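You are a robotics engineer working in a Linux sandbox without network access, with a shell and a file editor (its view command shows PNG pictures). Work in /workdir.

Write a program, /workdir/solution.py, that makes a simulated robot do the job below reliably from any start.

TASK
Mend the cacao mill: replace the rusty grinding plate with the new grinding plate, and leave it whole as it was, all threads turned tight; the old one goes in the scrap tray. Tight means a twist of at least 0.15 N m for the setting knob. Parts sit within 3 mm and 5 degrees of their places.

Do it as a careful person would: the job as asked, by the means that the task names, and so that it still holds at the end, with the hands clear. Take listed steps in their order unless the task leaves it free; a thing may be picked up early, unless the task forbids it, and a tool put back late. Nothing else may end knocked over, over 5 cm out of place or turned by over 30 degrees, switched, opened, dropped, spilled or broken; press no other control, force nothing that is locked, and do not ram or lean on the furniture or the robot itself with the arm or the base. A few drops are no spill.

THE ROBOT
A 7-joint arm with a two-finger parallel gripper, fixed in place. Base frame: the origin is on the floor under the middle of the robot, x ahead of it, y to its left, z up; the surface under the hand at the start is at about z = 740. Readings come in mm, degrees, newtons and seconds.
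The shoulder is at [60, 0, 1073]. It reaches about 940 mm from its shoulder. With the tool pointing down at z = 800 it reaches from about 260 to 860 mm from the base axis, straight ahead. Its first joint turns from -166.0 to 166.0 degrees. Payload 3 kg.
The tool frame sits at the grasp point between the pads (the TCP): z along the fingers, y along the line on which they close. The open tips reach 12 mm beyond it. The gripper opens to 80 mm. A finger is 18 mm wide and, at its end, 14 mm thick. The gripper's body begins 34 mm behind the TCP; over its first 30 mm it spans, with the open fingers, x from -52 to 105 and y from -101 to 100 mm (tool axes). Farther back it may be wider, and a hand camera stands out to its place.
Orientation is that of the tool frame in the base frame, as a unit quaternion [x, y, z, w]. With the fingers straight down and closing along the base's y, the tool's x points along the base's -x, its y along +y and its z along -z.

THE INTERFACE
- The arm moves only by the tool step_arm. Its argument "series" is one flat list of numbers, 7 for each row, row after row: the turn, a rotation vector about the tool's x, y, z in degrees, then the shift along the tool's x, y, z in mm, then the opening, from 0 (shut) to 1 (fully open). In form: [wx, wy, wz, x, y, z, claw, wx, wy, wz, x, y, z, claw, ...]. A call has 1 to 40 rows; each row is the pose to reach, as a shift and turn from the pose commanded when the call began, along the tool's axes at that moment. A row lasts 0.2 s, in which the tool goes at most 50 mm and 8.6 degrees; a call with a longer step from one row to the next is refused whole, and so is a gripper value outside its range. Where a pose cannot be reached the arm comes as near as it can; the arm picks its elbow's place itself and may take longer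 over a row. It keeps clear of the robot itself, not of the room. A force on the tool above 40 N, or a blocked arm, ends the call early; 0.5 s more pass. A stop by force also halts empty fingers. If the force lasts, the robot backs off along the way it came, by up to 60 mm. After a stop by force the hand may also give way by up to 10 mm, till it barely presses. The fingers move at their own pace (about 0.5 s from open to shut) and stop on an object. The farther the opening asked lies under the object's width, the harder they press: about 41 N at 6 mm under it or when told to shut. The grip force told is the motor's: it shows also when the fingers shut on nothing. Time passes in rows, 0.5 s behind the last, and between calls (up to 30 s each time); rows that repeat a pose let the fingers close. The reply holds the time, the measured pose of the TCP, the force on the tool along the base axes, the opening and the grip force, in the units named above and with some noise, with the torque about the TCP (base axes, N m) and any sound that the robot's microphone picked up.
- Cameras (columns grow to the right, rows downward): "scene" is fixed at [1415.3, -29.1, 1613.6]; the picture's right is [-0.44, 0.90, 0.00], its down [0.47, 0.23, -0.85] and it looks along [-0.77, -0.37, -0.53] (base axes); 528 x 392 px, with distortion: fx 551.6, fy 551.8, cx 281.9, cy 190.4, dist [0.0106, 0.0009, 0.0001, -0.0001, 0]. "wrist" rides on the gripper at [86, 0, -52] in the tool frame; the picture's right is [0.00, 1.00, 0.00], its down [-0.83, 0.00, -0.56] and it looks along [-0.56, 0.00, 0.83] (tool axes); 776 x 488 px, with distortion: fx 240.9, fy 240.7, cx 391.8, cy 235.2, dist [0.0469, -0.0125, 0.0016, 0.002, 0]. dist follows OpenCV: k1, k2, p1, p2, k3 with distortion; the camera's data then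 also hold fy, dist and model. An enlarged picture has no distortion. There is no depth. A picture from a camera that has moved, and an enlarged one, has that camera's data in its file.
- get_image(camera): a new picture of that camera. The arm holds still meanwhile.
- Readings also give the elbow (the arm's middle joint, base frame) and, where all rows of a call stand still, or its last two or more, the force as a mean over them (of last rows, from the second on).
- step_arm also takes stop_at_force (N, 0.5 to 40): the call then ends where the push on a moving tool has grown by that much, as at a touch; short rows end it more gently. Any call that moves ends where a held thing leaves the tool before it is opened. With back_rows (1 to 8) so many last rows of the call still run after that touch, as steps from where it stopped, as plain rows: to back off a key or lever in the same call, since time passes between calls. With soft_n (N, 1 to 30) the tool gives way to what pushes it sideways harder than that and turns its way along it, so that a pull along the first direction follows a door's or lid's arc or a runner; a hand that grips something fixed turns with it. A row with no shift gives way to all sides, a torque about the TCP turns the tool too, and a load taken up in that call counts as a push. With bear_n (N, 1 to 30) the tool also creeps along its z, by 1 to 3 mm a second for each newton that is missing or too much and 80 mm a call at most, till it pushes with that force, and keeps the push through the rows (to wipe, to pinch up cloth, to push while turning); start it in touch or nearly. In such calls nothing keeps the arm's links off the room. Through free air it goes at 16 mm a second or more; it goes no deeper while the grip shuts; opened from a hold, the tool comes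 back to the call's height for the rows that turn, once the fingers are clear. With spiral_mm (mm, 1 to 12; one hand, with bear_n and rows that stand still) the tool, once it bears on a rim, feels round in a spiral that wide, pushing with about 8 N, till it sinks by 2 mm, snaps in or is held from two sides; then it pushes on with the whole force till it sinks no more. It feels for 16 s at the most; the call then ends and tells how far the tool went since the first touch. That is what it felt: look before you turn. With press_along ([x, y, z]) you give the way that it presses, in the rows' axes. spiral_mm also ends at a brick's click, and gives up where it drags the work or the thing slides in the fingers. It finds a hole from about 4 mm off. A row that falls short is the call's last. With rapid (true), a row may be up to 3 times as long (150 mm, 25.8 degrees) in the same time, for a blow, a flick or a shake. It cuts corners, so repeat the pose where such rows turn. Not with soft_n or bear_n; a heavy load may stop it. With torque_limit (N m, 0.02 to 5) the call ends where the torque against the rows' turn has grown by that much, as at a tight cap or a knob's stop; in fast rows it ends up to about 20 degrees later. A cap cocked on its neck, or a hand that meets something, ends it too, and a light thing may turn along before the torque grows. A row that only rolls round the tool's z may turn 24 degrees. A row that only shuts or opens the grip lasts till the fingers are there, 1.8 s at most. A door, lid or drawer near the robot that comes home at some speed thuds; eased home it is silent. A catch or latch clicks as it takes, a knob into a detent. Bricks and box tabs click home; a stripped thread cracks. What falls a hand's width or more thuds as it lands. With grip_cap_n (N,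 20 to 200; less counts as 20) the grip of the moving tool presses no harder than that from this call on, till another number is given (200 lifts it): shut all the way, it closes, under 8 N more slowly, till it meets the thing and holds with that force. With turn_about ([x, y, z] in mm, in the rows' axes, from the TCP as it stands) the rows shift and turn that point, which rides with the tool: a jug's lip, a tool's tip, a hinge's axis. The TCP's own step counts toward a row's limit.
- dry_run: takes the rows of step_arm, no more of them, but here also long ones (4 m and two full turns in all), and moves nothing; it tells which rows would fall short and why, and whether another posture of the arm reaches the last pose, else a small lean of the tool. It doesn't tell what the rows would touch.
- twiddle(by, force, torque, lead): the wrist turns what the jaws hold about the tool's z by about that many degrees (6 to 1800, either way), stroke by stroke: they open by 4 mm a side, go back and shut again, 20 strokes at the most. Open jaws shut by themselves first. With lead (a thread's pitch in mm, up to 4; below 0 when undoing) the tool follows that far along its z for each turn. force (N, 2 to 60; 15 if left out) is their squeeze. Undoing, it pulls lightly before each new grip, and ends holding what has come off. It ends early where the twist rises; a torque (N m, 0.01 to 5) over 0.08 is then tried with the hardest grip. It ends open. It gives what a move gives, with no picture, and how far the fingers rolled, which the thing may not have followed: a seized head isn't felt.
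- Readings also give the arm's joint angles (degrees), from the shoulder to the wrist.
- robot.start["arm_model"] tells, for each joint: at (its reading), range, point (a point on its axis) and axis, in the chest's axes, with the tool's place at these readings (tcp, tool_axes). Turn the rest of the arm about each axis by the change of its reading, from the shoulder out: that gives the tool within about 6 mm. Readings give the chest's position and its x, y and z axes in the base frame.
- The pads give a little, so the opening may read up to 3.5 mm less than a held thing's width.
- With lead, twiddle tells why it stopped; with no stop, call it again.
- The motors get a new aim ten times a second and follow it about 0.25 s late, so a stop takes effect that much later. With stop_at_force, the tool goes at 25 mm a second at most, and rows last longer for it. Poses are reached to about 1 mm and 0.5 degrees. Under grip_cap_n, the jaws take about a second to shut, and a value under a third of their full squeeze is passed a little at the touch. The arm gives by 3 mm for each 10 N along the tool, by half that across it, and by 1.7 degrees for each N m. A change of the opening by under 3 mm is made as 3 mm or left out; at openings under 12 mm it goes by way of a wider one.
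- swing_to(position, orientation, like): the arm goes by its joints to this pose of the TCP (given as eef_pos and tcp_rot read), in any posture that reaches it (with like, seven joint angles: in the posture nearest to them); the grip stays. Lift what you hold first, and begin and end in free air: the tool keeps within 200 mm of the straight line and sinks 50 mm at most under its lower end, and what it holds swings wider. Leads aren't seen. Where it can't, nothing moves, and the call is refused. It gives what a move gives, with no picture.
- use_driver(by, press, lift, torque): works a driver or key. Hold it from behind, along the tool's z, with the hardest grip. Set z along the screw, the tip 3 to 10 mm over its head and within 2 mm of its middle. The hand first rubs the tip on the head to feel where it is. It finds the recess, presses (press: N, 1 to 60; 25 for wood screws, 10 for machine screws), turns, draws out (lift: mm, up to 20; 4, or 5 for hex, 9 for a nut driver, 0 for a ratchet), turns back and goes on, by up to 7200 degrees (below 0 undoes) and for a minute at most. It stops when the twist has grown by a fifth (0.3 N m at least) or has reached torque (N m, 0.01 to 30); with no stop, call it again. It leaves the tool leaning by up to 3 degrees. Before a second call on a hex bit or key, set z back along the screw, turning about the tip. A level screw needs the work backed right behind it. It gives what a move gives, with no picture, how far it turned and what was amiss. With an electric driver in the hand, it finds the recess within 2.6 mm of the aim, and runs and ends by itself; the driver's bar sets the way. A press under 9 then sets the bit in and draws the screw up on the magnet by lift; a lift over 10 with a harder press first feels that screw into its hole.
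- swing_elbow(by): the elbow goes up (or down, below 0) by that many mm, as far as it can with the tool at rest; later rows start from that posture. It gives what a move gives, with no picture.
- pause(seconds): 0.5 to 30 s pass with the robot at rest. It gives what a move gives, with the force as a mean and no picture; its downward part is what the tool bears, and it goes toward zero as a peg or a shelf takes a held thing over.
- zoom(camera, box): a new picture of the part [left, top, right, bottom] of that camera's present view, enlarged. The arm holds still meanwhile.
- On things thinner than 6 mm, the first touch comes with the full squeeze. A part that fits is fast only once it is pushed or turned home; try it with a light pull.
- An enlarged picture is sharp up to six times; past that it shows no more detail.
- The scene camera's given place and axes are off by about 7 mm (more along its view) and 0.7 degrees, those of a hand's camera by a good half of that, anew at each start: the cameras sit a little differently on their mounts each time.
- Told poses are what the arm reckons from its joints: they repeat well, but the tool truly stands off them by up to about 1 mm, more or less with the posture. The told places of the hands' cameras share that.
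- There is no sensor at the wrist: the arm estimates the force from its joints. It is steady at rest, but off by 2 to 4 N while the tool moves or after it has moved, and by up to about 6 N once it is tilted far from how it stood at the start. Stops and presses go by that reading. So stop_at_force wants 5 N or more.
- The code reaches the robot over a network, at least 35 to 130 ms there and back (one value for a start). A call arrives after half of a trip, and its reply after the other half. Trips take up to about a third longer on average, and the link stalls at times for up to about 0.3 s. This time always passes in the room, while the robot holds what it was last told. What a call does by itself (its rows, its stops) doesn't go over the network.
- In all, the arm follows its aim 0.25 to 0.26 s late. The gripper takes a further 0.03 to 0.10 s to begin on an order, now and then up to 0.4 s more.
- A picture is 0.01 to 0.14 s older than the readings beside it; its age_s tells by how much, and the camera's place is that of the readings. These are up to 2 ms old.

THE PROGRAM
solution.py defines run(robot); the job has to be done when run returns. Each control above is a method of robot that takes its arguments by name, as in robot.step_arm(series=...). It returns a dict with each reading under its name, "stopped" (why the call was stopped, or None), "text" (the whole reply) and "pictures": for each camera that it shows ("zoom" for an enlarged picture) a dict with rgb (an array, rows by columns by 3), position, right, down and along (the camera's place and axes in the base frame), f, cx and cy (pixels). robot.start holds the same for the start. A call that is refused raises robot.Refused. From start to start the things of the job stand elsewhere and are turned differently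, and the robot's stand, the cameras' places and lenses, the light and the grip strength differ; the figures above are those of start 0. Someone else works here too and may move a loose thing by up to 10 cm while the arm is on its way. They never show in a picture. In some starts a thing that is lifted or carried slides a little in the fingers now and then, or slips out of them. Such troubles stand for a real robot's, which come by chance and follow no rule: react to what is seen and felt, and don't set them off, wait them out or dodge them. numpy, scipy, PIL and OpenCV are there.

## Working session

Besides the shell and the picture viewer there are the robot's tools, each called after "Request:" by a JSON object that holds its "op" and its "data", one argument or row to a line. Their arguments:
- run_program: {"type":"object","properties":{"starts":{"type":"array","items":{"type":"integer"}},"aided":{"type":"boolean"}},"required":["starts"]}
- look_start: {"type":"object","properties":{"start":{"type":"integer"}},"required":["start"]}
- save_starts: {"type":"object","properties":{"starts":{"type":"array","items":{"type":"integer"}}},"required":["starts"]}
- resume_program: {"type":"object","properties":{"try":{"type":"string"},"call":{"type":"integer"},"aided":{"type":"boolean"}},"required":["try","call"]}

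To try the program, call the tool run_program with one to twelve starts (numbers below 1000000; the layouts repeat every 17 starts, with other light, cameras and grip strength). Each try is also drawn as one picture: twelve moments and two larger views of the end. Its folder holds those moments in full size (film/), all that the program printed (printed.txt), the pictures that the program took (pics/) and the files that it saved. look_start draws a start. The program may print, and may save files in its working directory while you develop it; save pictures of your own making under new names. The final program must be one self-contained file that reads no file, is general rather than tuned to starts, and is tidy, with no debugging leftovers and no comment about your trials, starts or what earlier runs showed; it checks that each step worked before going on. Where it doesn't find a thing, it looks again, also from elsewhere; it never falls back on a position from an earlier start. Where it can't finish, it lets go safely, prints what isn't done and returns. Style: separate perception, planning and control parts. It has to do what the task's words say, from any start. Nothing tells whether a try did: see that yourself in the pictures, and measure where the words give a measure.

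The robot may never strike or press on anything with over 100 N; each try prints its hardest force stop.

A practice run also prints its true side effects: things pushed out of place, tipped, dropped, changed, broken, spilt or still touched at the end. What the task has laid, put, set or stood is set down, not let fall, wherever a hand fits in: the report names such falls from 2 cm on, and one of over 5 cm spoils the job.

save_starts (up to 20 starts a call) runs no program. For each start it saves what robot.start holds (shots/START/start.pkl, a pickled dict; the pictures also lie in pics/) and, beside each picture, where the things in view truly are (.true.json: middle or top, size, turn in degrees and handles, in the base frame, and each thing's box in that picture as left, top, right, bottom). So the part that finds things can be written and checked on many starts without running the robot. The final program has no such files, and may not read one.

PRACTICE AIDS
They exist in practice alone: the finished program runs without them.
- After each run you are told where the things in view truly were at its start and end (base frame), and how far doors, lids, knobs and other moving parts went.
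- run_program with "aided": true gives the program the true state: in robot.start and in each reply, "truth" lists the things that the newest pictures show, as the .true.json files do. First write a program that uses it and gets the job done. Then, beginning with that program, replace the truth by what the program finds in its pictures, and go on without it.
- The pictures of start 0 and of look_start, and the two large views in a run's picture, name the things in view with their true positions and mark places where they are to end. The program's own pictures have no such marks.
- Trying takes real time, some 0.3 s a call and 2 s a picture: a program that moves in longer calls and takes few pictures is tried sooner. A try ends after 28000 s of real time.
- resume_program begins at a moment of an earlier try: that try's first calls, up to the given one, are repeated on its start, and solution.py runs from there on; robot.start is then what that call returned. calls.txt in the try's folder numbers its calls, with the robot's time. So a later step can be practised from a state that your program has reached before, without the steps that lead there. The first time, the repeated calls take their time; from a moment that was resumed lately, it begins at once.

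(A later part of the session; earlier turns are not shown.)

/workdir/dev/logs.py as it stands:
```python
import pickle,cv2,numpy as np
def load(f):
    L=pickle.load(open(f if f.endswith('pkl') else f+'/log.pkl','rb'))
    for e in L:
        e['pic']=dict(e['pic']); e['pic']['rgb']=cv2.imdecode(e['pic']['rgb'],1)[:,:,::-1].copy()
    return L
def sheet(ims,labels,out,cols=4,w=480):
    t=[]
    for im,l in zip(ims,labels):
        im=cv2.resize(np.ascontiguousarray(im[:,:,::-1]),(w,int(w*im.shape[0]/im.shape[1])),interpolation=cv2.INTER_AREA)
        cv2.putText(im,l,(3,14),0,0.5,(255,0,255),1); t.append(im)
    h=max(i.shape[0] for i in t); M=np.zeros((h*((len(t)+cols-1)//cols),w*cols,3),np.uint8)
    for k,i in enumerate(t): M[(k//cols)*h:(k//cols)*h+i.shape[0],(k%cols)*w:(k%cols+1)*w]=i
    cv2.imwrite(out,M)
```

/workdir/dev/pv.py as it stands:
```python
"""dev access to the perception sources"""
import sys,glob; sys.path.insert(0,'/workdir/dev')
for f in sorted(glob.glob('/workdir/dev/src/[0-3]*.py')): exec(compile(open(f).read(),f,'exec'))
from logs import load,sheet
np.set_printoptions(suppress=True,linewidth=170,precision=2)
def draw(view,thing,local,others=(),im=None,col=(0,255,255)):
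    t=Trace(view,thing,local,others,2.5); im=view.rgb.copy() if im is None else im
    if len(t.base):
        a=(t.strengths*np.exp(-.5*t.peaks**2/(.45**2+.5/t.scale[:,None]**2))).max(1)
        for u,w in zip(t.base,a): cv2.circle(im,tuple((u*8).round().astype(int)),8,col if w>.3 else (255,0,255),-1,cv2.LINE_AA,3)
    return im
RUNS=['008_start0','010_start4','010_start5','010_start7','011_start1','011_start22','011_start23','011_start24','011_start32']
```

Request:
{"op": "run_program", "data": {
  "starts": [650,651,652,653,654,655,656,657,658,659,660,661]
}}

```text
start 650: the program ran to its end; ended at 863 s after 377 calls; force stops 0; side effects: none; picture: runs/087_start650/film.png
truly, at the start (base frame, mm): grinding plate middle [668.0, 47.0, 760.0], turned 168.0 degrees; mill runner middle [793.0, 133.0, 851.0], turned -135.0 degrees; copper hopper middle [793.0, 133.0, 850.0], turned -135.0 degrees; mill crank middle [765.0, 105.0, 898.0], turned -135.0 degrees; setting knob middle [793.0, 133.0, 905.0], turned -135.0 degrees; rusty grinding plate middle [793.0, 133.0, 806.0], turned -135.0 degrees; scrap top [726.0, -101.0, 756.0], turned 172.0 degrees
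truly, at the end (base frame, mm): grinding plate middle [793.0, 134.0, 806.0], turned 135.0 degrees; mill runner middle [793.0, 133.0, 851.0], turned -133.0 degrees; copper hopper middle [793.0, 134.0, 850.0], turned -133.0 degrees; mill crank middle [765.0, 105.0, 899.0], turned -135.0 degrees; setting knob middle [793.0, 133.0, 904.0], turned 168.0 degrees; rusty grinding plate middle [727.0, -100.0, 764.0], turned -160.0 degrees; scrap top [726.0, -101.0, 756.0], turned 172.0 degrees; cacao mill stand middle [793.0, 133.0, 830.0], turned -135.0 degrees; cacao mill work board middle [765.0, 161.0, 746.0], turned -135.0 degrees; scrap tray middle [726.0, -101.0, 762.0], turned 172.0 degrees
Done: find the mill, the tray and the new plate
Done: unscrew the setting knob
Done: take off the crank
Done: take off the runner and hopper
Done: put the rusty plate in the scrap tray
Done: fit the new plate
Done: fit the runner and hopper
Done: fit the crank
Done: screw the setting knob tight
Done: see that the rusty plate is still in the tray

start 651: the program ran to its end; ended at 1073 s after 468 calls; force stops 0; side effects: none; picture: runs/087_start651/film.png
truly, at the start (base frame, mm): grinding plate middle [650.0, 492.0, 758.0], turned 13.0 degrees; mill runner middle [517.0, 655.0, 851.0], turned -90.0 degrees; copper hopper middle [517.0, 655.0, 850.0], turned -90.0 degrees; mill crank middle [517.0, 615.0, 898.0], turned -90.0 degrees; setting knob middle [517.0, 655.0, 905.0], turned -90.0 degrees; rusty grinding plate middle [517.0, 655.0, 806.0], turned -90.0 degrees; scrap top [477.0, 375.0, 756.0], turned -90.0 degrees
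truly, at the end (base frame, mm): grinding plate middle [519.0, 653.0, 806.0], turned 89.0 degrees; mill runner middle [518.0, 653.0, 851.0], turned -91.0 degrees; copper hopper middle [519.0, 653.0, 850.0], turned -92.0 degrees; mill crank middle [516.0, 614.0, 899.0], turned -93.0 degrees; setting knob middle [519.0, 653.0, 904.0], turned -161.0 degrees; rusty grinding plate middle [479.0, 391.0, 764.0], turned -160.0 degrees; scrap top [477.0, 375.0, 756.0], turned -90.0 degrees; cacao mill stand middle [519.0, 653.0, 830.0], turned -92.0 degrees; cacao mill work board middle [477.0, 655.0, 746.0], turned -90.0 degrees; scrap tray middle [477.0, 375.0, 762.0], turned -90.0 degrees
Setback: the views of the mill's stand don't agree
Setback: the views of the mill's stand don't agree
Setback: the views of the mill's stand don't agree
Done: find the mill, the tray and the new plate
Setback: the arm did not get through (it fell short)
Done: unscrew the setting knob
Done: take off the crank
Done: take off the runner and hopper
Done: put the rusty plate in the scrap tray
Done: fit the new plate
Done: fit the runner and hopper
Done: fit the crank
Done: screw the setting knob tight
Done: see that the rusty plate is still in the tray

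start 652: the program ran to its end; ended at 856 s after 364 calls; force stops 0; side effects: none; picture: runs/087_start652/film.png
truly, at the start (base frame, mm): grinding plate middle [462.0, 527.0, 760.0], turned -168.0 degrees; mill runner middle [699.0, 409.0, 851.0], turned 135.0 degrees; copper hopper middle [699.0, 409.0, 850.0], turned 135.0 degrees; mill crank middle [670.0, 437.0, 898.0], turned 135.0 degrees; setting knob middle [699.0, 409.0, 905.0], turned 135.0 degrees; rusty grinding plate middle [699.0, 409.0, 806.0], turned 135.0 degrees; scrap top [529.0, 635.0, 756.0], turned 135.0 degrees; yellow t-shirt middle [169.0, 665.0, 768.0], its own corners (two of the hem, then the upper outer ends) [[227.0, 697.0, 742.0], [145.0, 738.0, 742.0], [104.0, 736.0, 741.0], [258.0, 638.0, 741.0]], the middle of its top edge [84.0, 610.0, 742.0], 20% lying open
truly, at the end (base frame, mm): grinding plate middle [699.0, 409.0, 806.0], turned -45.0 degrees; mill runner middle [699.0, 409.0, 851.0], turned 136.0 degrees; copper hopper middle [698.0, 409.0, 850.0], turned 137.0 degrees; mill crank middle [671.0, 437.0, 899.0], turned 134.0 degrees; setting knob middle [699.0, 409.0, 904.0], turned -64.0 degrees; rusty grinding plate middle [520.0, 646.0, 764.0], turned 160.0 degrees; scrap top [529.0, 635.0, 756.0], turned 135.0 degrees; cacao mill stand middle [699.0, 409.0, 830.0], turned 135.0 degrees; cacao mill work board middle [727.0, 437.0, 746.0], turned 135.0 degrees; leaflet middle [479.0, 147.0, 873.0], turned 143.0 degrees; scrap tray middle [529.0, 635.0, 762.0], turned 135.0 degrees
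Done: find the mill, the tray and the new plate
Done: unscrew the setting knob
Done: take off the crank
Done: take off the runner and hopper
Done: put the rusty plate in the scrap tray
Done: fit the new plate
Done: fit the runner and hopper
Done: fit the crank
Done: screw the setting knob tight
Done: see that the rusty plate is still in the tray

start 653: the program ran to its end; ended at 896 s after 389 calls; force stops 0; side effects: none; picture: runs/087_start653/film.png
truly, at the start (base frame, mm): grinding plate middle [737.0, 449.0, 760.0], turned -161.0 degrees; mill runner middle [503.0, 581.0, 851.0], turned -45.0 degrees; copper hopper middle [503.0, 581.0, 850.0], turned -45.0 degrees; mill crank middle [532.0, 553.0, 898.0], turned -45.0 degrees; setting knob middle [503.0, 581.0, 905.0], turned -45.0 degrees; rusty grinding plate middle [503.0, 581.0, 806.0], turned -45.0 degrees; scrap top [673.0, 355.0, 756.0], turned -45.0 degrees
truly, at the end (base frame, mm): grinding plate middle [503.0, 582.0, 806.0], turned 135.0 degrees; mill runner middle [503.0, 582.0, 851.0], turned -44.0 degrees; copper hopper middle [503.0, 582.0, 850.0], turned -44.0 degrees; mill crank middle [531.0, 554.0, 899.0], turned -46.0 degrees; setting knob middle [503.0, 581.0, 904.0], turned -135.0 degrees; rusty grinding plate middle [673.0, 355.0, 764.0], turned -50.0 degrees; scrap top [673.0, 355.0, 756.0], turned -45.0 degrees; cacao mill stand middle [503.0, 581.0, 830.0], turned -45.0 degrees; cacao mill work board middle [475.0, 553.0, 746.0], turned -45.0 degrees
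Done: find the mill, the tray and the new plate
Done: unscrew the setting knob
Done: take off the crank
Done: take off the runner and hopper
Done: put the rusty plate in the scrap tray
Done: fit the new plate
Done: fit the runner and hopper
Done: fit the crank
Done: screw the setting knob tight
Done: see that the rusty plate is still in the tray

start 654: the program ran to its end; ended at 787 s after 349 calls; force stops 0; side effects: none; picture: runs/087_start654/film.png
truly, at the start (base frame, mm): grinding plate middle [370.0, 575.0, 760.0], turned 169.0 degrees; mill runner middle [150.0, 652.0, 851.0], turned -45.0 degrees; copper hopper middle [150.0, 652.0, 850.0], turned -45.0 degrees; mill crank middle [178.0, 624.0, 898.0], turned -45.0 degrees; setting knob middle [150.0, 652.0, 905.0], turned -45.0 degrees; rusty grinding plate middle [150.0, 652.0, 806.0], turned -45.0 degrees; scrap top [320.0, 426.0, 756.0], turned -45.0 degrees; scrap tray middle [320.0, 426.0, 762.0], turned -45.0 degrees; folded teal t-shirt middle [517.0, 209.0, 771.0], turned -44.0 degrees
truly, at the end (base frame, mm): grinding plate middle [149.0, 652.0, 806.0], turned -135.0 degrees; mill runner middle [149.0, 652.0, 851.0], turned -43.0 degrees; copper hopper middle [148.0, 651.0, 850.0], turned -43.0 degrees; mill crank middle [177.0, 624.0, 899.0], turned -45.0 degrees; setting knob middle [150.0, 652.0, 904.0], turned 112.0 degrees; rusty grinding plate middle [307.0, 437.0, 764.0], turned -40.0 degrees; scrap top [319.0, 426.0, 756.0], turned -45.0 degrees; cacao mill stand middle [150.0, 652.0, 830.0], turned -45.0 degrees; cacao mill work board middle [121.0, 624.0, 746.0], turned -45.0 degrees; scrap tray middle [319.0, 426.0, 762.0], turned -45.0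 degrees
Done: find the mill, the tray and the new plate
Done: unscrew the setting knob
Done: take off the crank
Done: take off the runner and hopper
Done: put the rusty plate in the scrap tray
Done: fit the new plate
Done: fit the runner and hopper
Done: fit the crank
Done: screw the setting knob tight
Done: see that the rusty plate is still in the tray

start 655: the program ran to its end; ended at 1371 s after 683 calls; force stops 0; side effects: none; picture: runs/087_start655/film.png
truly, at the start (base frame, mm): grinding plate middle [687.0, -93.0, 760.0], turned 46.0 degrees; mill runner middle [793.0, 133.0, 851.0], turned -135.0 degrees; copper hopper middle [793.0, 133.0, 850.0], turned -135.0 degrees; mill crank middle [765.0, 105.0, 898.0], turned -135.0 degrees; setting knob middle [793.0, 133.0, 905.0], turned -135.0 degrees; rusty grinding plate middle [793.0, 133.0, 806.0], turned -135.0 degrees; scrap top [567.0, -37.0, 756.0], turned -135.0 degrees
truly, at the end (base frame, mm): grinding plate middle [793.0, 133.0, 806.0], turned 45.0 degrees; mill runner middle [793.0, 132.0, 851.0], turned -134.0 degrees; copper hopper middle [792.0, 132.0, 850.0], turned -134.0 degrees; mill crank middle [765.0, 105.0, 899.0], turned -136.0 degrees; setting knob middle [793.0, 133.0, 904.0], turned 166.0 degrees; rusty grinding plate middle [579.0, -26.0, 764.0], turned 171.0 degrees; scrap top [567.0, -37.0, 756.0], turned -135.0 degrees; cacao mill stand middle [793.0, 133.0, 830.0], turned -135.0 degrees; cacao mill work board middle [765.0, 161.0, 746.0], turned -135.0 degrees; leaflet middle [998.0, -9.0, 873.0], turned -137.0 degrees; scrap tray middle [567.0, -37.0, 762.0], turned -135.0 degrees
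Done: find the mill, the tray and the new plate
Done: unscrew the setting knob
Done: take off the crank
Done: take off the runner and hopper
Done: put the rusty plate in the scrap tray
Done: fit the new plate
Done: fit the runner and hopper
Setback: the crank slipped out of the fingers
Done: fit the crank
Done: screw the setting knob tight
Done: see that the rusty plate is still in the tray

start 656: the program ran to its end; ended at 836 s after 353 calls; force stops 0; side effects: none; picture: runs/087_start656/film.png
truly, at the start (base frame, mm): grinding plate middle [650.0, 174.0, 760.0], turned 161.0 degrees; mill runner middle [717.0, 305.0, 851.0], turned -90.0 degrees; copper hopper middle [717.0, 305.0, 850.0], turned -90.0 degrees; mill crank middle [717.0, 265.0, 898.0], turned -90.0 degrees; setting knob middle [717.0, 305.0, 905.0], turned -90.0 degrees; rusty grinding plate middle [717.0, 305.0, 806.0], turned -90.0 degrees; scrap top [764.0, 140.0, 756.0], turned 86.0 degrees
truly, at the end (base frame, mm): grinding plate middle [716.0, 304.0, 806.0], turned -180.0 degrees; mill runner middle [716.0, 304.0, 851.0], turned -88.0 degrees; copper hopper middle [716.0, 303.0, 850.0], turned -88.0 degrees; mill crank middle [716.0, 265.0, 899.0], turned -90.0 degrees; setting knob middle [717.0, 305.0, 904.0], turned 78.0 degrees; rusty grinding plate middle [762.0, 124.0, 764.0], turned 70.0 degrees; scrap top [764.0, 140.0, 756.0], turned 86.0 degrees; cacao mill stand middle [717.0, 305.0, 830.0], turned -90.0 degrees; cacao mill work board middle [677.0, 305.0, 746.0], turned -90.0 degrees; scrap tray middle [764.0, 140.0, 762.0], turned 86.0 degrees
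Done: find the mill, the tray and the new plate
Done: unscrew the setting knob
Done: take off the crank
Done: take off the runner and hopper
Done: put the rusty plate in the scrap tray
Done: fit the new plate
Done: fit the runner and hopper
Done: fit the crank
Done: screw the setting knob tight
Done: see that the rusty plate is still in the tray

start 657: the program ran to its end; ended at 831 s after 374 calls; force stops 0; side effects: none; picture: runs/087_start657/film.png
truly, at the start (base frame, mm): grinding plate middle [469.0, -568.0, 760.0], turned -136.0 degrees; mill runner middle [705.0, -467.0, 851.0], turned 180.0 degrees; copper hopper middle [705.0, -467.0, 850.0], turned 180.0 degrees; mill crank middle [665.0, -467.0, 898.0], turned -180.0 degrees; setting knob middle [705.0, -467.0, 905.0], turned -180.0 degrees; rusty grinding plate middle [705.0, -467.0, 806.0], turned 180.0 degrees; scrap top [425.0, -427.0, 756.0], turned -180.0 degrees; scrap tray middle [425.0, -427.0, 762.0], turned -180.0 degrees
truly, at the end (base frame, mm): grinding plate middle [705.0, -467.0, 806.0], turned -90.0 degrees; mill runner middle [705.0, -467.0, 851.0], turned -178.0 degrees; copper hopper middle [705.0, -467.0, 850.0], turned -178.0 degrees; mill crank middle [666.0, -467.0, 899.0], turned 180.0 degrees; setting knob middle [705.0, -467.0, 904.0], turned 156.0 degrees; rusty grinding plate middle [442.0, -427.0, 764.0], turned 110.0 degrees; scrap top [425.0, -427.0, 756.0], turned 180.0 degrees; cacao mill stand middle [705.0, -467.0, 830.0], turned 180.0 degrees; cacao mill work board middle [705.0, -427.0, 746.0], turned -180.0 degrees; scrap tray middle [425.0, -427.0, 762.0], turned 180.0 degrees
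Done: find the mill, the tray and the new plate
Done: unscrew the setting knob
Done: take off the crank
Done: take off the runner and hopper
Done: put the rusty plate in the scrap tray
Done: fit the new plate
Done: fit the runner and hopper
Done: fit the crank
Done: screw the setting knob tight
Done: see that the rusty plate is still in the tray

start 658: the program ran to its end; ended at 818 s after 362 calls; force stops 0; side effects: none; picture: runs/087_start658/film.png
truly, at the start (base frame, mm): grinding plate middle [136.0, 629.0, 760.0], turned 111.0 degrees; mill runner middle [8.0, 723.0, 851.0], turned -45.0 degrees; copper hopper middle [8.0, 723.0, 850.0], turned -45.0 degrees; mill crank middle [37.0, 694.0, 898.0], turned -45.0 degrees; setting knob middle [8.0, 723.0, 905.0], turned -45.0 degrees; rusty grinding plate middle [8.0, 723.0, 806.0], turned -45.0 degrees; scrap top [178.0, 496.0, 756.0], turned -45.0 degrees; cacao mill work board middle [-20.0, 694.0, 746.0], turned -45.0 degrees; scrap tray middle [178.0, 496.0, 762.0], turned -45.0 degrees
truly, at the end (base frame, mm): grinding plate middle [9.0, 723.0, 806.0], turned 136.0 degrees; mill runner middle [9.0, 723.0, 851.0], turned -44.0 degrees; copper hopper middle [9.0, 722.0, 850.0], turned -44.0 degrees; mill crank middle [36.0, 695.0, 899.0], turned -47.0 degrees; setting knob middle [8.0, 723.0, 904.0], turned -117.0 degrees; rusty grinding plate middle [190.0, 508.0, 764.0], turned -20.0 degrees; scrap top [178.0, 496.0, 756.0], turned -45.0 degrees; cacao mill stand middle [8.0, 723.0, 830.0], turned -45.0 degrees; cacao mill work board middle [-20.0, 694.0, 746.0], turned -45.0 degrees
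Done: find the mill, the tray and the new plate
Done: unscrew the setting knob
Done: take off the crank
Done: take off the runner and hopper
Done: put the rusty plate in the scrap tray
Done: fit the new plate
Done: fit the runner and hopper
Done: fit the crank
Done: screw the setting knob tight
Done: see that the rusty plate is still in the tray

start 659: the program ran to its end; ended at 864 s after 383 calls; force stops 0; side effects: none; picture: runs/087_start659/film.png
truly, at the start (base frame, mm): grinding plate middle [438.0, -428.0, 760.0], turned -122.0 degrees; mill runner middle [605.0, -467.0, 851.0], turned -180.0 degrees; copper hopper middle [605.0, -467.0, 850.0], turned -180.0 degrees; mill crank middle [565.0, -467.0, 898.0], turned -180.0 degrees; setting knob middle [605.0, -467.0, 905.0], turned -180.0 degrees; rusty grinding plate middle [605.0, -467.0, 806.0], turned -180.0 degrees; scrap top [415.0, -580.0, 756.0], turned -151.0 degrees
truly, at the end (base frame, mm): grinding plate middle [605.0, -467.0, 806.0], turned -90.0 degrees; mill runner middle [605.0, -466.0, 851.0], turned -178.0 degrees; copper hopper middle [605.0, -466.0, 850.0], turned -178.0 degrees; mill crank middle [566.0, -466.0, 899.0], turned -180.0 degrees; setting knob middle [605.0, -466.0, 904.0], turned 119.0 degrees; rusty grinding plate middle [401.0, -588.0, 764.0], turned -10.0 degrees; scrap top [415.0, -580.0, 756.0], turned -151.0 degrees; cacao mill stand middle [605.0, -466.0, 830.0], turned -180.0 degrees; cacao mill work board middle [605.0, -427.0, 746.0], turned -180.0 degrees; scrap tray middle [415.0, -580.0, 762.0], turned -151.0 degrees
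Done: find the mill, the tray and the new plate
Done: unscrew the setting knob
Done: take off the crank
Done: take off the runner and hopper
Done: put the rusty plate in the scrap tray
Done: fit the new plate
Done: fit the runner and hopper
Done: fit the crank
Done: screw the setting knob tight
Done: see that the rusty plate is still in the tray

start 660: the program ran to its end; ended at 880 s after 399 calls; force stops 0; side effects: none; picture: runs/087_start660/film.png
truly, at the start (base frame, mm): grinding plate middle [766.0, -83.0, 757.0], turned 50.0 degrees; mill runner middle [758.0, 98.0, 851.0], turned -135.0 degrees; copper hopper middle [758.0, 98.0, 850.0], turned -135.0 degrees; mill crank middle [730.0, 69.0, 898.0], turned -135.0 degrees; setting knob middle [758.0, 98.0, 905.0], turned -135.0 degrees; rusty grinding plate middle [758.0, 98.0, 806.0], turned -135.0 degrees; scrap top [532.0, -72.0, 756.0], turned -135.0 degrees; folded teal t-shirt middle [315.0, -269.0, 771.0], turned -134.0 degrees; folded white t-shirt middle [316.0, -266.0, 750.0], turned -136.0 degrees; scrap tray middle [532.0, -72.0, 762.0], turned -135.0 degrees
truly, at the end (base frame, mm): grinding plate middle [759.0, 98.0, 806.0], turned 45.0 degrees; mill runner middle [759.0, 98.0, 851.0], turned -133.0 degrees; copper hopper middle [759.0, 98.0, 850.0], turned -133.0 degrees; mill crank middle [731.0, 70.0, 899.0], turned -135.0 degrees; setting knob middle [758.0, 98.0, 904.0], turned 167.0 degrees; rusty grinding plate middle [543.0, -61.0, 764.0], turned -180.0 degrees; scrap top [532.0, -72.0, 756.0], turned -135.0 degrees; cacao mill stand middle [758.0, 98.0, 830.0], turned -135.0 degrees; cacao mill work board middle [730.0, 126.0, 746.0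], turned -135.0 degrees; leaflet middle [884.0, -184.0, 873.0], turned -131.0 degrees
Done: find the mill, the tray and the new plate
Done: unscrew the setting knob
Done: take off the crank
Done: take off the runner and hopper
Done: put the rusty plate in the scrap tray
Done: fit the new plate
Done: fit the runner and hopper
Done: fit the crank
Done: screw the setting knob tight
Done: see that the rusty plate is still in the tray

start 661: the program ran to its end; ended at 888 s after 385 calls; force stops 0; side effects: none; picture: runs/087_start661/film.png
truly, at the start (base frame, mm): grinding plate middle [570.0, -486.0, 760.0], turned 84.0 degrees; mill runner middle [705.0, -467.0, 851.0], turned -180.0 degrees; copper hopper middle [705.0, -467.0, 850.0], turned -180.0 degrees; mill crank middle [665.0, -467.0, 898.0], turned -180.0 degrees; setting knob middle [705.0, -467.0, 905.0], turned -180.0 degrees; rusty grinding plate middle [705.0, -467.0, 806.0], turned -180.0 degrees; scrap top [425.0, -427.0, 756.0], turned -180.0 degrees; folded teal t-shirt middle [132.0, -413.0, 771.0], turned -179.0 degrees
truly, at the end (base frame, mm): grinding plate middle [704.0, -467.0, 806.0], turned 90.0 degrees; mill runner middle [705.0, -466.0, 851.0], turned -180.0 degrees; copper hopper middle [705.0, -466.0, 850.0], turned -179.0 degrees; mill crank middle [666.0, -465.0, 899.0], turned 178.0 degrees; setting knob middle [705.0, -467.0, 904.0], turned 153.0 degrees; rusty grinding plate middle [441.0, -426.0, 764.0], turned 99.0 degrees; scrap top [425.0, -427.0, 756.0], turned -180.0 degrees; cacao mill stand middle [705.0, -467.0, 830.0], turned 180.0 degrees; cacao mill work board middle [705.0, -427.0, 746.0], turned -180.0 degrees; leaflet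 middle [652.0, -743.0, 873.0], turned 175.0 degrees; scrap tray middle [425.0, -427.0, 762.0], turned -180.0 degrees
Done: find the mill, the tray and the new plate
Done: unscrew the setting knob
Done: take off the crank
Done: take off the runner and hopper
Done: put the rusty plate in the scrap tray
Done: fit the new plate
Done: fit the runner and hopper
Done: fit the crank
Done: screw the setting knob tight
Done: see that the rusty plate is still in the tray
```

```bash
cd /workdir; md5sum solution.py; ls runs/087_start651 runs/087_start651/pics | head -60; sed -n 1,110p runs/087_start651/calls.txt | cut -c1-170
```

```text
09bb262c9762f455a37b7fc42ef2406d  solution.py
runs/087_start651:
calls.txt
film
film.png
pics
printed.txt
solution.py

runs/087_start651/pics:
000_scene.json
000_scene.png
000_wrist.json
000_wrist.png
001_scene.json
001_scene.png
004_wrist.json
004_wrist.png
005_zoom.json
005_zoom.png
009_wrist.json
009_wrist.png
010_zoom.json
010_zoom.png
013_wrist.json
013_wrist.png
014_zoom.json
014_zoom.png
016_wrist.json
016_wrist.png
017_zoom.json
017_zoom.png
020_wrist.json
020_wrist.png
021_zoom.json
021_zoom.png
024_wrist.json
024_wrist.png
028_wrist.json
028_wrist.png
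029_zoom.json
029_zoom.png
033_wrist.json
033_wrist.png
034_zoom.json
034_zoom.png
037_wrist.json
037_wrist.png
038_zoom.json
038_zoom.png
040_wrist.json
040_wrist.png
041_zoom.json
041_zoom.png
044_wrist.json
044_wrist.png
045_zoom.json
045_zoom.png
050_wrist.json
050_wrist.png
053_wrist.json
1 0.1 s get_image
2 10.6 s step_arm
3 10.7 s get_image
4 16.7 s zoom
5 23.4 s step_arm
6 23.5 s get_image
7 23.6 s zoom
8 29.9 s step_arm
9 30.1 s get_image
10 30.1 s zoom
11 33.7 s step_arm
12 33.8 s get_image
13 33.9 s zoom
14 37.8 s step_arm
15 37.9 s get_image
16 38.0 s zoom
17 40.4 s step_arm
18 41.4 s step_arm
19 41.6 s get_image
20 54.1 s step_arm
21 56.1 s step_arm
22 56.2 s get_image
23 61.7 s zoom
24 68.5 s step_arm
25 68.6 s get_image
26 68.7 s zoom
27 75.0 s step_arm
28 75.1 s get_image
29 75.2 s zoom
30 78.7 s step_arm
31 78.8 s get_image
32 78.9 s zoom
33 82.9 s step_arm
34 83.0 s get_image
35 83.0 s zoom
36 85.9 s step_arm
37 86.9 s step_arm
38 92.4 s step_arm
39 92.5 s get_image
40 102.2 s step_arm
41 102.3 s get_image
42 116.3 s step_arm
43 116.4 s get_image
44 122.4 s zoom
45 128.0 s step_arm
46 128.1 s get_image
47 128.2 s zoom
48 134.2 s step_arm
49 134.3 s get_image
50 134.4 s zoom
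51 137.9 s step_arm
52 138.0 s get_image
53 138.1 s zoom
54 141.8 s step_arm
55 141.9 s get_image
56 142.0 s zoom
57 144.5 s step_arm
58 145.5 s step_arm
59 151.3 s step_arm
60 151.4 s get_image
61 162.1 s step_arm
62 165.5 s step_arm
63 165.6 s get_image
64 169.3 s get_image
65 184.2 s step_arm
66 185.8 s step_arm
67 185.9 s get_image
68 190.9 s zoom
69 197.4 s step_arm
70 197.5 s get_image
71 197.6 s zoom
72 203.9 s step_arm
73 204.0 s get_image
74 204.1 s zoom
75 207.8 s step_arm
76 207.9 s get_image
77 208.0 s zoom
78 211.8 s step_arm
79 211.8 s get_image
80 211.9 s zoom
81 217.4 s step_arm
82 219.8 s step_arm
83 219.9 s get_image
84 223.3 s get_image
85 225.1 s zoom
86 238.6 s get_image
87 240.6 s zoom
88 240.9 s zoom
89 241.2 s zoom
90 241.9 s zoom
91 247.9 s step_arm
92 250.1 s step_arm
93 250.2 s get_image
94 252.5 s zoom
95 252.9 s get_image
96 253.2 s zoom
97 259.6 s step_arm
98 259.7 s zoom
99 261.1 s step_arm
100 263.7 s step_arm
101 264.7 s step_arm
102 264.7 s zoom
103 265.9 s step_arm
104 267.3 s step_arm
105 268.3 s step_arm
106 269.9 s step_arm
107 269.9 s zoom
108 271.2 s step_arm
109 303.4 s twiddle
110 304.9 s step_arm
```

View /workdir/runs/087_start651/film.png

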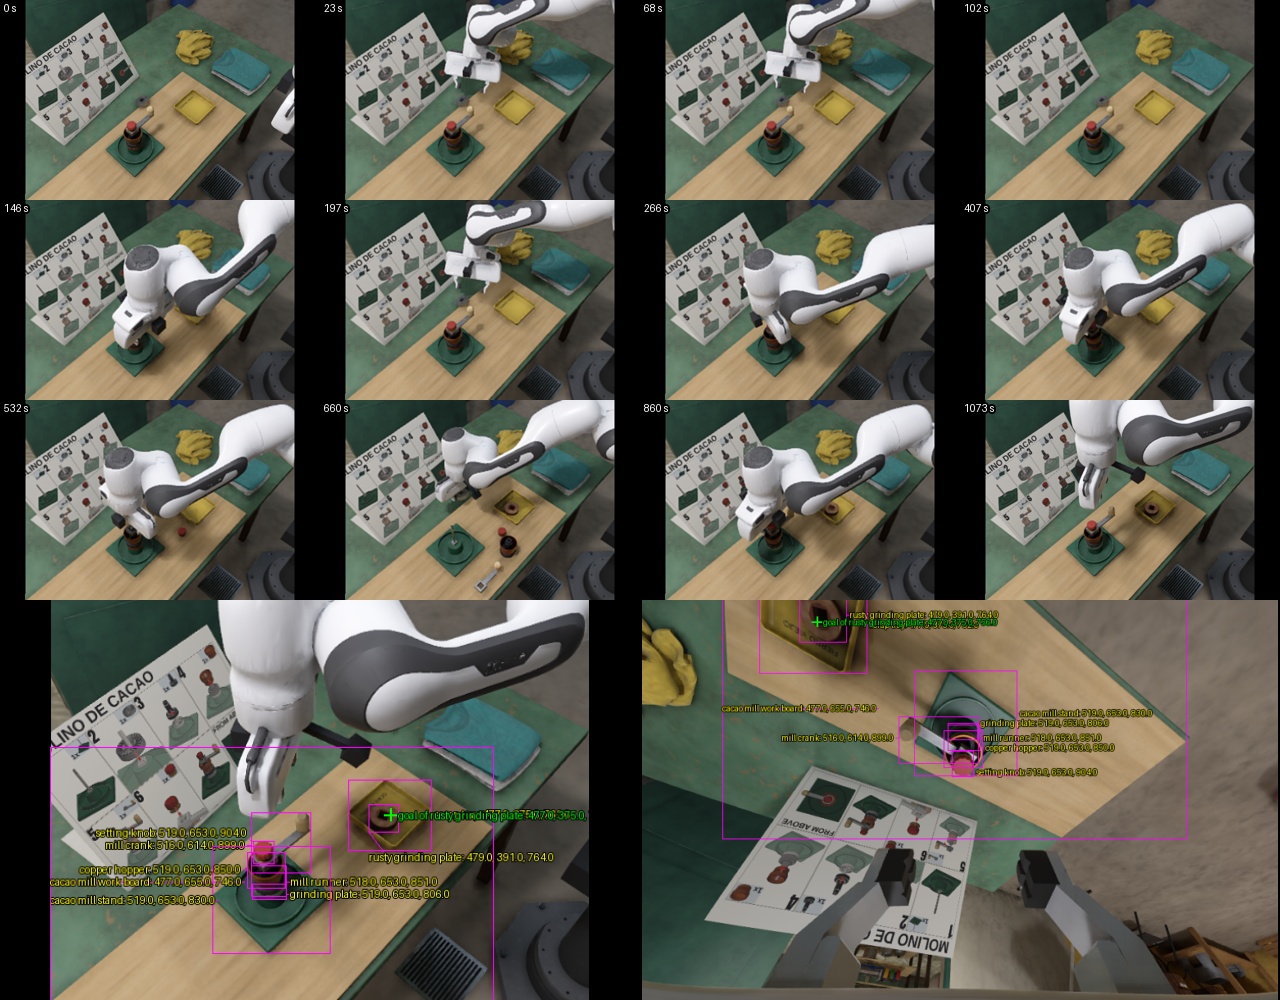

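```bash
cd /workdir; cat dev/mont.py | head -30; cat dev/tr.py | head -70; ls runs/087_start651/pics/*zoom.png | head -24 | xargs -n1 basename | tr '\n' ' '
```

```text
import sys
from PIL import Image, ImageDraw
out=sys.argv[1]; cols=int(sys.argv[2]); sc=float(sys.argv[3]); ims=[Image.open(f).convert('RGB') for f in sys.argv[4:]]
ims=[i.resize((int(i.width*sc),int(i.height*sc)),Image.LANCZOS) for i in ims]
w=max(i.width for i in ims); h=max(i.height for i in ims)
M=Image.new('RGB',(w*cols,h*((len(ims)+cols-1)//cols)))
for k,i in enumerate(ims):
    M.paste(i,((k%cols)*w,(k//cols)*h)); ImageDraw.Draw(M).text(((k%cols)*w+3,(k//cols)*h+3),sys.argv[4+k].split('/')[-1],fill=(255,0,255))
M.save(out)
"""truth helpers for perception tests"""
from pv import *
import pickle,json,glob
from logs import sheet
TN={KNOB:'setting knob',CRANK:'mill crank',RUNNER:'mill runner',OLD_PLATE:'rusty grinding plate',NEW_PLATE:'grinding plate',TRAY:'scrap tray',STAND:'cacao mill stand',LEAFLET:'leaflet'}
TC={HOPPER:(0,0,36),KNOB:(0,0,12),CRANK:(39.5,0,23),RUNNER:(0,0,37.5),OLD_PLATE:(0,0,8),NEW_PLATE:(0,0,8),TRAY:(0,0,10),STAND:(0,0,78)}
def true(T,th,myaw):
    if th is LEAFLET: t=T['leaflet']; return Pose.level(t['centre'][:2]+[740],t['yaw']+180)@Pose((0,96,0))
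    if th is TRAY: t=T['scrap']; return Pose.level(t['top'][:2]+[752],t['yaw'])
    t=T[TN[th]]; R=turn('z',t['yaw'])
    if th is CRANK: R=R@turn('y',t['tilt'])
    if th is NEW_PLATE and t['tilt']>3: R=Rotation.from_rotvec(-t['tilt']*heading(myaw),degrees=True).as_matrix()@R
    return Pose(np.array(t['centre'])-R@TC[th],R)
def shot(i):
    s=pickle.load(open(f'/workdir/shots/{i}/start.pkl','rb')); T={}
    for f in glob.glob(f'/workdir/shots/{i}/pics/*.true.json'):
        for t in json.load(open(f))['things']: T[t['name']]=t
    return s,T
def fingers(e):
    T=Pose(e['p'],e['R']); o=e['opening']/2; out=[]
    for s in (1,-1):
        F=T@Pose(R=np.diag([1,s,1]))
        out+=[Box((-10,o-1,-12),(11,o+16,13),F),Box((-12,o+5,-22),(12,o+28,0),F),Box((-12,o+14,-40),(14,o+45,-15),F)]
    return out+[Box((-30,-101,-100),(22,101,-33),T)]
CAL=pickle.load(open('/workdir/dev/cal2.pkl','rb'))[0]
BY={t.name:t for t in (*TN,HOPPER)}
def rlog(r): return load(glob.glob(f'/workdir/runs/{r}*')[0] if not r.startswith('/') else r)
def eview(e,load=True):
    T=Pose(e['p'],e['R']); near=hand_solids(T,e['opening'])
    if e['held'] and load: near+=BY[e['held'][0]].placed(T@Pose(*e['held'][1:]))
    return View(e['pic'],Pose(*e['mount']),near,e['cast'])
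def ebench(e):
    b=Bench(); b.where={BY[n]:Pose(*P) for n,P in e['where'].items()}; b.board=e['board']; b.level=e['level']; return b
005_zoom.png 010_zoom.png 014_zoom.png 017_zoom.png 021_zoom.png 029_zoom.png 034_zoom.png 038_zoom.png 041_zoom.png 045_zoom.png 057_zoom.png 061_zoom.png 064_zoom.png 068_zoom.png 071_zoom.png 086_zoom.png 090_zoom.png 093_zoom.png 097_zoom.png 100_zoom.png 106_zoom.png 109_zoom.png 110_zoom.png 111_zoom.png 
```

```bash
cd /workdir; cat dev/src/20_perception.py | sed -n 1,378p
```

```text
# =================================================================================================
# Perception: things are spotted by their colours, and measured by laying their outlines on the
# edges in an enlarged picture.  A fit's `support` is the share of the outline that is borne out.
# =================================================================================================

class View:
    """A picture with its camera.  `mount` corrects the place that is told for the camera."""

    def __init__(self, picture, mount=Pose(), near=(), cast=(0, 0)):
        axes = np.column_stack([picture["right"], picture["down"], picture["along"]])
        self.camera = Pose(picture["position"], Rotation.from_matrix(axes).as_matrix()) @ mount
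        self.focal = np.array([picture["f"], picture.get("fy", picture["f"])])
        self.centre = np.array([picture["cx"], picture["cy"]])
        self.distortion = np.array(picture.get("dist", np.zeros(5)), float)
        self.rgb = picture["rgb"]
        self.size = np.array(self.rgb.shape[1::-1])
        self.near = list(near)      # solids of the hand that are in the way
        self.cast = cast            # the camera's tint, to be taken off the hues

    def pixels(self, local):
        """Where points, given in the camera's frame, appear."""
        x, y = np.moveaxis(local[..., :2] / np.maximum(local[..., 2:], 1e-3), -1, 0)
        k1, k2, p1, p2, _ = self.distortion
        r2 = np.minimum(x * x + y * y, 4.0)
        bulge = 1 + k1 * r2 + k2 * r2 * r2
        bent = [x * bulge + 2 * p1 * x * y + p2 * (r2 + 2 * x * x),
                y * bulge + 2 * p2 * x * y + p1 * (r2 + 2 * y * y)]
        return np.stack(bent, axis=-1) * self.focal + self.centre

    def project(self, points):
        return self.pixels(self.camera.inverse() @ points)

    def holds(self, pixels, border=2):
        return ((pixels > border) & (pixels < self.size - 1 - border)).all(axis=-1)

    def hides(self, points, solids):
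        """Which points have the hand or one of the solids between them and the camera."""
        sight = (self.camera.p - points)[:, None]
        by_point = points[:, None] + np.linspace(0, 14.5, 60)[:, None] ** 2 * unit(sight)
        by_camera = self.camera.p - np.linspace(0, 0.5, 25)[:, None] * sight
        hidden = np.zeros(len(points), bool)
        for solid in (*solids, *self.near):
            hidden[~hidden] = solid.distance(by_point[~hidden]).min(axis=1) < -0.05
        for solid in self.near:
            hidden[~hidden] = solid.distance(by_camera[~hidden]).min(axis=1) < 1.0
        return hidden

    def colours(self, points):
        """The tones at rows of points, and whether each point is in sight."""
        local = self.camera.inverse() @ points
        pixels = self.pixels(local)
        shown = self.holds(pixels) & (local[..., 2] > 25)
        shown &= self.sample(self.hand_mask, pixels) == 0
        return self.sample(self.tones, pixels) - np.float32([0, *self.cast]), shown

    def share_seen(self, points, solids=()):
        _, shown = self.colours(points[None])
        return (shown[0] & ~self.hides(points, solids)).mean()

    def hue(self, points):
        """The usual hue at the points that are in sight."""
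        tones, shown = self.colours(points[None])
        return np.median((tones[shown] if shown.any() else tones[0])[:, 1:], axis=0)

    def shows_wood(self, points, tolerance):
        """For rows of points: whether each one shows bare wood, and whether it is in sight."""
        tones, shown = self.colours(points)
        return shown & (np.linalg.norm(tones[..., 1:] - WOOD, axis=-1) < tolerance), shown

    @staticmethod
    def sample(image, pixels):
        pixels = pixels.astype(np.float32)
        return cv2.remap(image, pixels[..., 0], pixels[..., 1], cv2.INTER_LINEAR,
                         borderMode=cv2.BORDER_REPLICATE)

    def hand_mask(self):
        mask = np.zeros(self.rgb.shape[:2], np.uint8)
        for solid in self.near:
            local = self.camera.inverse() @ solid.corners()
            pixels = local[:, :2] / np.maximum(local[:, 2:], 3) * self.focal + self.centre
            cv2.fillConvexPoly(mask, cv2.convexHull(pixels.round().astype(np.int32)), 1)
        return mask

    def tones(self):
        """Lightness and two hues, as logarithms, so that shade leaves the hues alone."""
        logs = cv2.GaussianBlur(np.log(self.rgb.astype(np.float32) + 15), (0, 0), 1.1)
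        return logs @ np.float32([[1 / 3, 1, 0], [1 / 3, -1, -1], [1 / 3, 0, 1]])

    def slopes(self):
        """How the tones change along the picture's x and y."""
        weighted = self.tones * np.float32([1.0, 1.8, 1.5])
        return [cv2.Sobel(weighted, -1, *order, scale=1 / 8) for order in ((1, 0), (0, 1))]

    def edges_near(self, across, pixels):
        """A map of the edges that lie square to a direction, spread by so many pixels."""
        by_x, by_y = self.slopes
        cos, sin, _ = np.float32(heading(across))
        rise = np.linalg.norm(by_x * cos + by_y * sin, axis=-1)
        along = np.linalg.norm(by_y * cos - by_x * sin, axis=-1)
        strength = np.maximum(rise - 1.5 * along - 0.008, 0)
        strength = cv2.GaussianBlur(strength / (strength + 0.02), (0, 0), 1.0)
        strength = cv2.dilate(strength, np.ones((round(1.5 * pixels),) * 2))
        return cv2.GaussianBlur(strength, (0, 0), pixels / 2)


class Trace:
    """The picture's edges that run beside the expected outline of a thing."""

    PEAKS = 5       # the edges that are kept for each point of the outline

    def __init__(self, view, thing, local, others, reach):
        """`local` is the thing's pose in the camera's frame; `reach` how far to look, in mm."""
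        pose = view.camera @ local
        points, tangents = thing.outline(local.inverse().p)
        seen = view.holds(view.pixels(local @ points)) & ((local @ points)[:, 2] > 25)
        seen[seen] = ~view.hides(pose @ points[seen], [*thing.placed(pose), *others])
        self.view, self.points, tangents = view, points[seen], tangents[seen]
        self.base = view.pixels(local @ self.points)
        along = unit(view.pixels(local @ (self.points + 0.1 * tangents)) - self.base)
        self.normals = along[:, ::-1] * [1, -1]
        self.scale = view.focal[0] / (local @ self.points)[:, 2]     # pixels for a mm
        self.peaks = self.strengths = np.zeros((0, self.PEAKS))
        if reach and seen.any():
            self.find_peaks(along, reach)

    def find_peaks(self, along, reach):
        half = math.ceil(reach * self.scale.max()) + 5
        steps = np.arange(-half, half + 1.0)
        across = self.base[:, None] + steps[:, None] * self.normals[:, None]
        by_x, by_y = (sum(self.view.sample(slope, across + side * along[:, None])
                          for side in (-2, 0, 2)) / 3 for slope in self.view.slopes)
        rise, skew = (np.linalg.norm(by_x * way[:, None, :1] + by_y * way[:, None, 1:], axis=-1)
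                      for way in (self.normals, along))
        sharp = rise - cv2.morphologyEx(rise, cv2.MORPH_OPEN, np.ones((1, 11), np.uint8))
        left, middle, right = rise[:, :-2], rise[:, 1:-1], rise[:, 2:]
        is_peak = (middle > left) & (middle >= right)
        strength = np.maximum(sharp - skew - 0.004, 0)[:, 1:-1] * is_peak
        place = steps[1:-1] + 0.5 * (right - left) / np.maximum(2 * middle - left - right, 1e-6)
        strongest = np.argsort(-strength, axis=1)[:, :self.PEAKS]
        strength = np.take_along_axis(strength, strongest, axis=1)
        self.peaks = np.take_along_axis(place, strongest, axis=1) / self.scale[:, None]
        self.strengths = strength / (strength + 0.02)

    def offsets(self, local):
        """How far each outline point moves across the outline, in mm, for another pose."""
        moved = self.view.pixels(local @ self.points) - self.base
        return (moved * self.normals).sum(axis=1) / self.scale


class Fit:
    """Finds the unknowns that lay the outlines of things on the edges in the pictures.

    A sighting is (view, thing, other solids, place), where place(unknowns) gives the thing's
    pose in the camera's frame.  `spread` tells how large each unknown may be.  With `reach`, the
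    edges are first searched that far from the outline.
    """

    def __init__(self, sightings, spread, first=None, reach=None):
        self.sightings, self.spread = sightings, np.maximum(spread, 0.01)
        self.unknowns = np.zeros(len(spread)) if first is None else np.array(first, float)
        self.support = 0.0
        if reach and self.trace(reach):
            self.search(reach)
        for width in (0.9, 0.4):
            if self.trace(4 * width + 1):
                change, self.support = self.refine(np.zeros(len(spread)), (1.5 * width, width))
                self.unknowns = self.unknowns + change

    def trace(self, reach):
        """Gathers the edges near the outlines as they lie now.  Tells whether there are enough."""
        traces, slopes = [], []
        for view, thing, others, place in self.sightings:
            trace = Trace(view, thing, place(self.unknowns), others, reach)
            traces.append(trace)
            slopes.append(np.column_stack([trace.offsets(place(self.unknowns + step)) / 0.05
                                           for step in 0.05 * np.eye(len(self.spread))]))
        self.slopes = np.vstack(slopes)
        self.peaks = np.vstack([trace.peaks for trace in traces])
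        self.strengths = np.vstack([trace.strengths for trace in traces])
        self.pixel = np.concatenate([1 / trace.scale for trace in traces])[:, None]
        return len(self.peaks) >= 20

    def agreement(self, changes, width):
        """For each change, outline point and peak: how well the peak agrees, and its miss."""
        miss = self.peaks - (changes @ self.slopes.T)[..., None]
        variance = width ** 2 + 0.5 * self.pixel ** 2
        return self.strengths * np.exp(-0.5 * miss ** 2 / variance), miss

    def search(self, reach):
        """Tries changes all over the spread, and follows the best few home."""
        changes = np.random.default_rng(0).uniform(-1, 1, (1500, len(self.spread))) * self.spread
        changes[:300] *= np.linspace(0, 1, 300)[:, None]
        width = max(0.6, reach / 10)
        scores = np.concatenate([self.agreement(part, width)[0].max(axis=2).mean(axis=1)
                                 for part in np.split(changes, 15)])
        change, _ = best(self.refine(changes[k], (width, 0.7 * width, 0.5))
                         for k in np.argsort(-scores)[:12])
        self.unknowns = self.unknowns + change

    def refine(self, change, widths):
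        """Improves a change by robust least squares.  Gives it with its support."""
        prior = np.diag(1 / self.spread ** 2)
        for width in np.repeat(widths, 4):
            agreement, miss = self.agreement(change, width)
            shares = agreement ** 2
            pull = (shares * miss).sum(axis=1) / (shares.sum(axis=1) + 1e-12)
            variance = width ** 2 + self.pixel[:, 0] ** 2
            weighted = self.slopes.T * agreement.max(axis=1) * 0.3 / variance
            change = change + np.linalg.solve(weighted @ self.slopes + prior,
                                              weighted @ pull - prior @ (self.unknowns + change))
        return change, float(self.agreement(change, 0.45)[0].max(axis=1).mean())


def best(findings):
    """Of (finding, score) pairs, the one that scores highest."""
    return max(findings, key=lambda finding: finding[1], default=(None, 0.0))


def fit_pose(view, thing, pose, spread, others, reach=None):
    back = view.camera.inverse()
    return Fit([(view, thing, others, lambda x: back @ pose.nudged(x))], spread, reach=reach)


def refit(view, thing, pose, spread, others=(), reach=None):
    """The pose near `pose` that suits the picture best, with its support."""
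    fit = fit_pose(view, thing, pose, spread, others, reach)
    return pose.nudged(fit.unknowns), fit.support


def refit_loosely(view, thing, pose, others):
    """Like refit, for a thing that may be off and tilted any way."""
    return refit(view, thing, pose, (8, 8, 8, 7, 7, 7 if thing.symmetry else 0), others, reach=9)


def best_turn(view, thing, poses, others):
    """Like refit, for a thing that may be turned any way about its axis from any of the poses."""
    spread, findings = (1, 1, 1, 0, 3 if thing is CRANK else 0, 8), []
    for pose, yaw in itertools.product(poses, np.arange(0, thing.symmetry, 10)):
        turned = pose.spun(wrap(yaw, thing.symmetry))
        fit = fit_pose(view, thing, turned, spread, others)
        evidence = (fit.support - 0.3) * math.sqrt(len(fit.peaks))
        findings.append(((turned.nudged(fit.unknowns), fit.support), evidence))
    return best(findings)[0]


def rummage(view, thing, poses, others):
    """Like refit, for a thing that lies near any of many poses and is mostly in sight."""
    middle, back = poses[0] @ thing.middle, view.camera.inverse()
    sketch = replace(thing, edges=[edge[::2] for edge in thing.edges])
    shifts = grid(np.zeros(3), 12 + 0.4 * np.ptp(thing.bounds[:, 0]), 2.5)
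    offsets = view.project(middle + shifts) - view.project(middle)
    scale = view.focal[0] / (back @ middle)[2]
    maps = np.array([view.edges_near(15 * k, 2 * scale) for k in range(12)])
    tries = []
    for pose in poses:
        trace = Trace(view, sketch, back @ pose, (), reach=0)
        ways = np.round(np.degrees(np.arctan2(*trace.normals.T[::-1])) / 15).astype(int) % 12
        x, y = np.clip(trace.base + offsets[:, None], 0, view.size - 1).astype(int).T
        scores = (maps[ways[:, None], y, x] - 0.2).sum(axis=0) / math.sqrt(len(x) + 20)
        tries.append((scores.max(), pose.shifted(shifts[scores.argmax()])))
    tries.sort(key=lambda attempt: -attempt[0])
    likely = [pose for _, pose in tries[:200] if looks_right(view, thing, pose)][:16]
    outline = dots(*thing.edges, count=60)
    return best((pose, support * min(1, 0.25 + view.share_seen(pose @ outline, others)))
                for pose, support in (refit_loosely(view, thing, pose, others) for pose in likely))


def looks_right(view, thing, pose):
    """Whether the colours bear a pose out: a plate's face, the hopper's wall, the knob's parts."""
    if thing in PLATES:
        _, face, _ = thing.marks[0]
        is_rusty = view.hue(pose @ face)[0] > 0.15
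        return is_rusty == (thing is OLD_PLATE)
    if thing in (RUNNER, TOPPLED) and pose.tilt > 30:
        return view.hue(pose @ dots(ring(28, 50)))[0] > COPPER[0] / 3
    if thing is KNOB:
        facing = pose.R[:, 2] @ unit(view.camera.p - pose.p)
        if abs(facing) < 0.5:       # side-on, any few parallel lines would suit its outline
            return view.hue(pose @ dots(ring(6, 18)))[0] > RED[0] / 3
        end = pose @ dots(ring(9, KNOB.bounds[1, 2] if facing > 0 else 0))
        is_brass = view.hue(end)[1] < BRASS[1] / 2
        return is_brass == (facing < 0)
    return True


def likeness(view, marks, centres, yaw):
    """How well the colours suit the marks, for a level thing at each of the centres."""
    total = np.zeros(len(centres))
    for hue, inside, outside in marks:
        points = np.vstack([inside, outside]) @ turn("z", -yaw)
        tones, shown = view.colours(centres[:, None] + points)
        off = np.linalg.norm(tones[..., -len(hue):] - hue, axis=-1)
        off = np.where(shown, off, np.median(off, axis=1, keepdims=True))
        has = np.sort(off[:, :len(inside)])[:, len(inside) // 4:]
        lacks = np.sort(off[:, len(inside):])[:, :len(outside) * 3 // 4]
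        total += (lacks.mean(axis=1) - has.mean(axis=1)) * (shown.mean(axis=1) > 0.5)
    return total


def spot(view, marks, centres, yaws=(0,), count=4, allowed=lambda centres, yaw: True):
    """The likeliest level poses among the centres and yaws, each with its likeness."""
    centres = centres[view.holds(view.project(centres), -60)]
    if len(centres) == 0:
        return []
    scores = np.array([likeness(view, marks, centres, yaw) * allowed(centres, yaw) for yaw in yaws])
    turns, scores = scores.argmax(axis=0), scores.max(axis=0)
    found = []
    while len(found) < count and scores.max() > 0:
        k = int(scores.argmax())
        found.append((Pose.level(centres[k], yaws[turns[k]]), float(scores[k])))
        scores[np.linalg.norm(centres - centres[k], axis=1) < 25] = 0
    return found


def blob(hue, radius):
    """The marks of a round patch."""
    return [(hue, dots(ring(0.35 * radius, 12, step=1), ring(0.7 * radius, 12, step=1)),
             dots(ring(radius + 16, 12)))]


def spot_mill(view, centres, least=0.45):
    """The rough pose of the whole mill, by its green stand and red knob; or None."""
    lift = KNOB.seat * UP
    marks = STAND.marks + [(hue, has + lift, lacks + lift) for hue, has, lacks in KNOB.marks]
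    pose, score = best(spot(view, marks, centres, range(0, 90, 10), count=1))
    return pose if score > least else None


def spot_crank_turn(view, mill):
    """Roughly how the crank on the mill is turned against the stand."""
    hubs = grid(mill.p + CRANK.seat * UP, 10, 5)
    crank, _ = best(spot(view, CRANK.marks, hubs, range(0, 360, 5)))
    return crank.yaw - mill.yaw if crank else 0.0


def spot_leaflet(view, mill, before=None):
    """The pose of the leaflet that stands facing the mill; or None."""
    def faces_mill(centres, yaw):
        across, ahead, _ = ((mill.p - centres) @ turn("z", yaw)).T
        return (ahead > 100) & (np.abs(across) < 300)

    def fitted(guess):
        pose, support = refit(view, LEAFLET, guess, (30, 30, 1, 2, 0, 10), reach=45)
        return pose, support * view.share_seen(pose @ dots(*LEAFLET.edges, count=100))

    centres = grid(mill.p - BOARD_THICKNESS * UP, 480, 15)
    spotted = spot(view, LEAFLET.marks, centres, range(0, 360, 10), allowed=faces_mill)
    guesses = [guess for guess, _ in spotted]
    if before:
        guesses.append(Pose.level(before.p, before.yaw))
    pose, support = best(map(fitted, guesses))
    return pose if support > 0.35 else None


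def colour_cast(view, mill):
    """The camera's tint, from the wood round the mill."""
    return view.hue(mill @ dots(square(95, 0), count=60)) + view.cast - WOOD


def board_edges(views, mill):
    """The edges of the rectangle of bare wood that the mill stands on.

    The views vote, since the crank's wooden handle covers another spot in each of them.
    """
    ticks = np.arange(-600, 601, 4)
    points = mill @ np.dstack([*np.meshgrid(ticks, ticks), np.zeros((len(ticks),) * 2)])
    votes, voters = np.sum([view.shows_wood(points, 0.07) for view in views], axis=0)
    wood = cv2.morphologyEx(np.uint8(votes > voters / 3), cv2.MORPH_OPEN, np.ones((5, 5), np.uint8))
    _, patches = cv2.connectedComponents(wood)
    beside = patches[(patches > 0) & (np.linalg.norm(points - mill.p, axis=-1) < 150)]
    if len(beside) == 0:
        raise Trouble("the work board is not in sight")
    patch = np.float32(points[patches == np.bincount(beside).argmax()][:, :2])
    return ConvexHull(cv2.boxPoints(cv2.minAreaRect(patch))).equations
```

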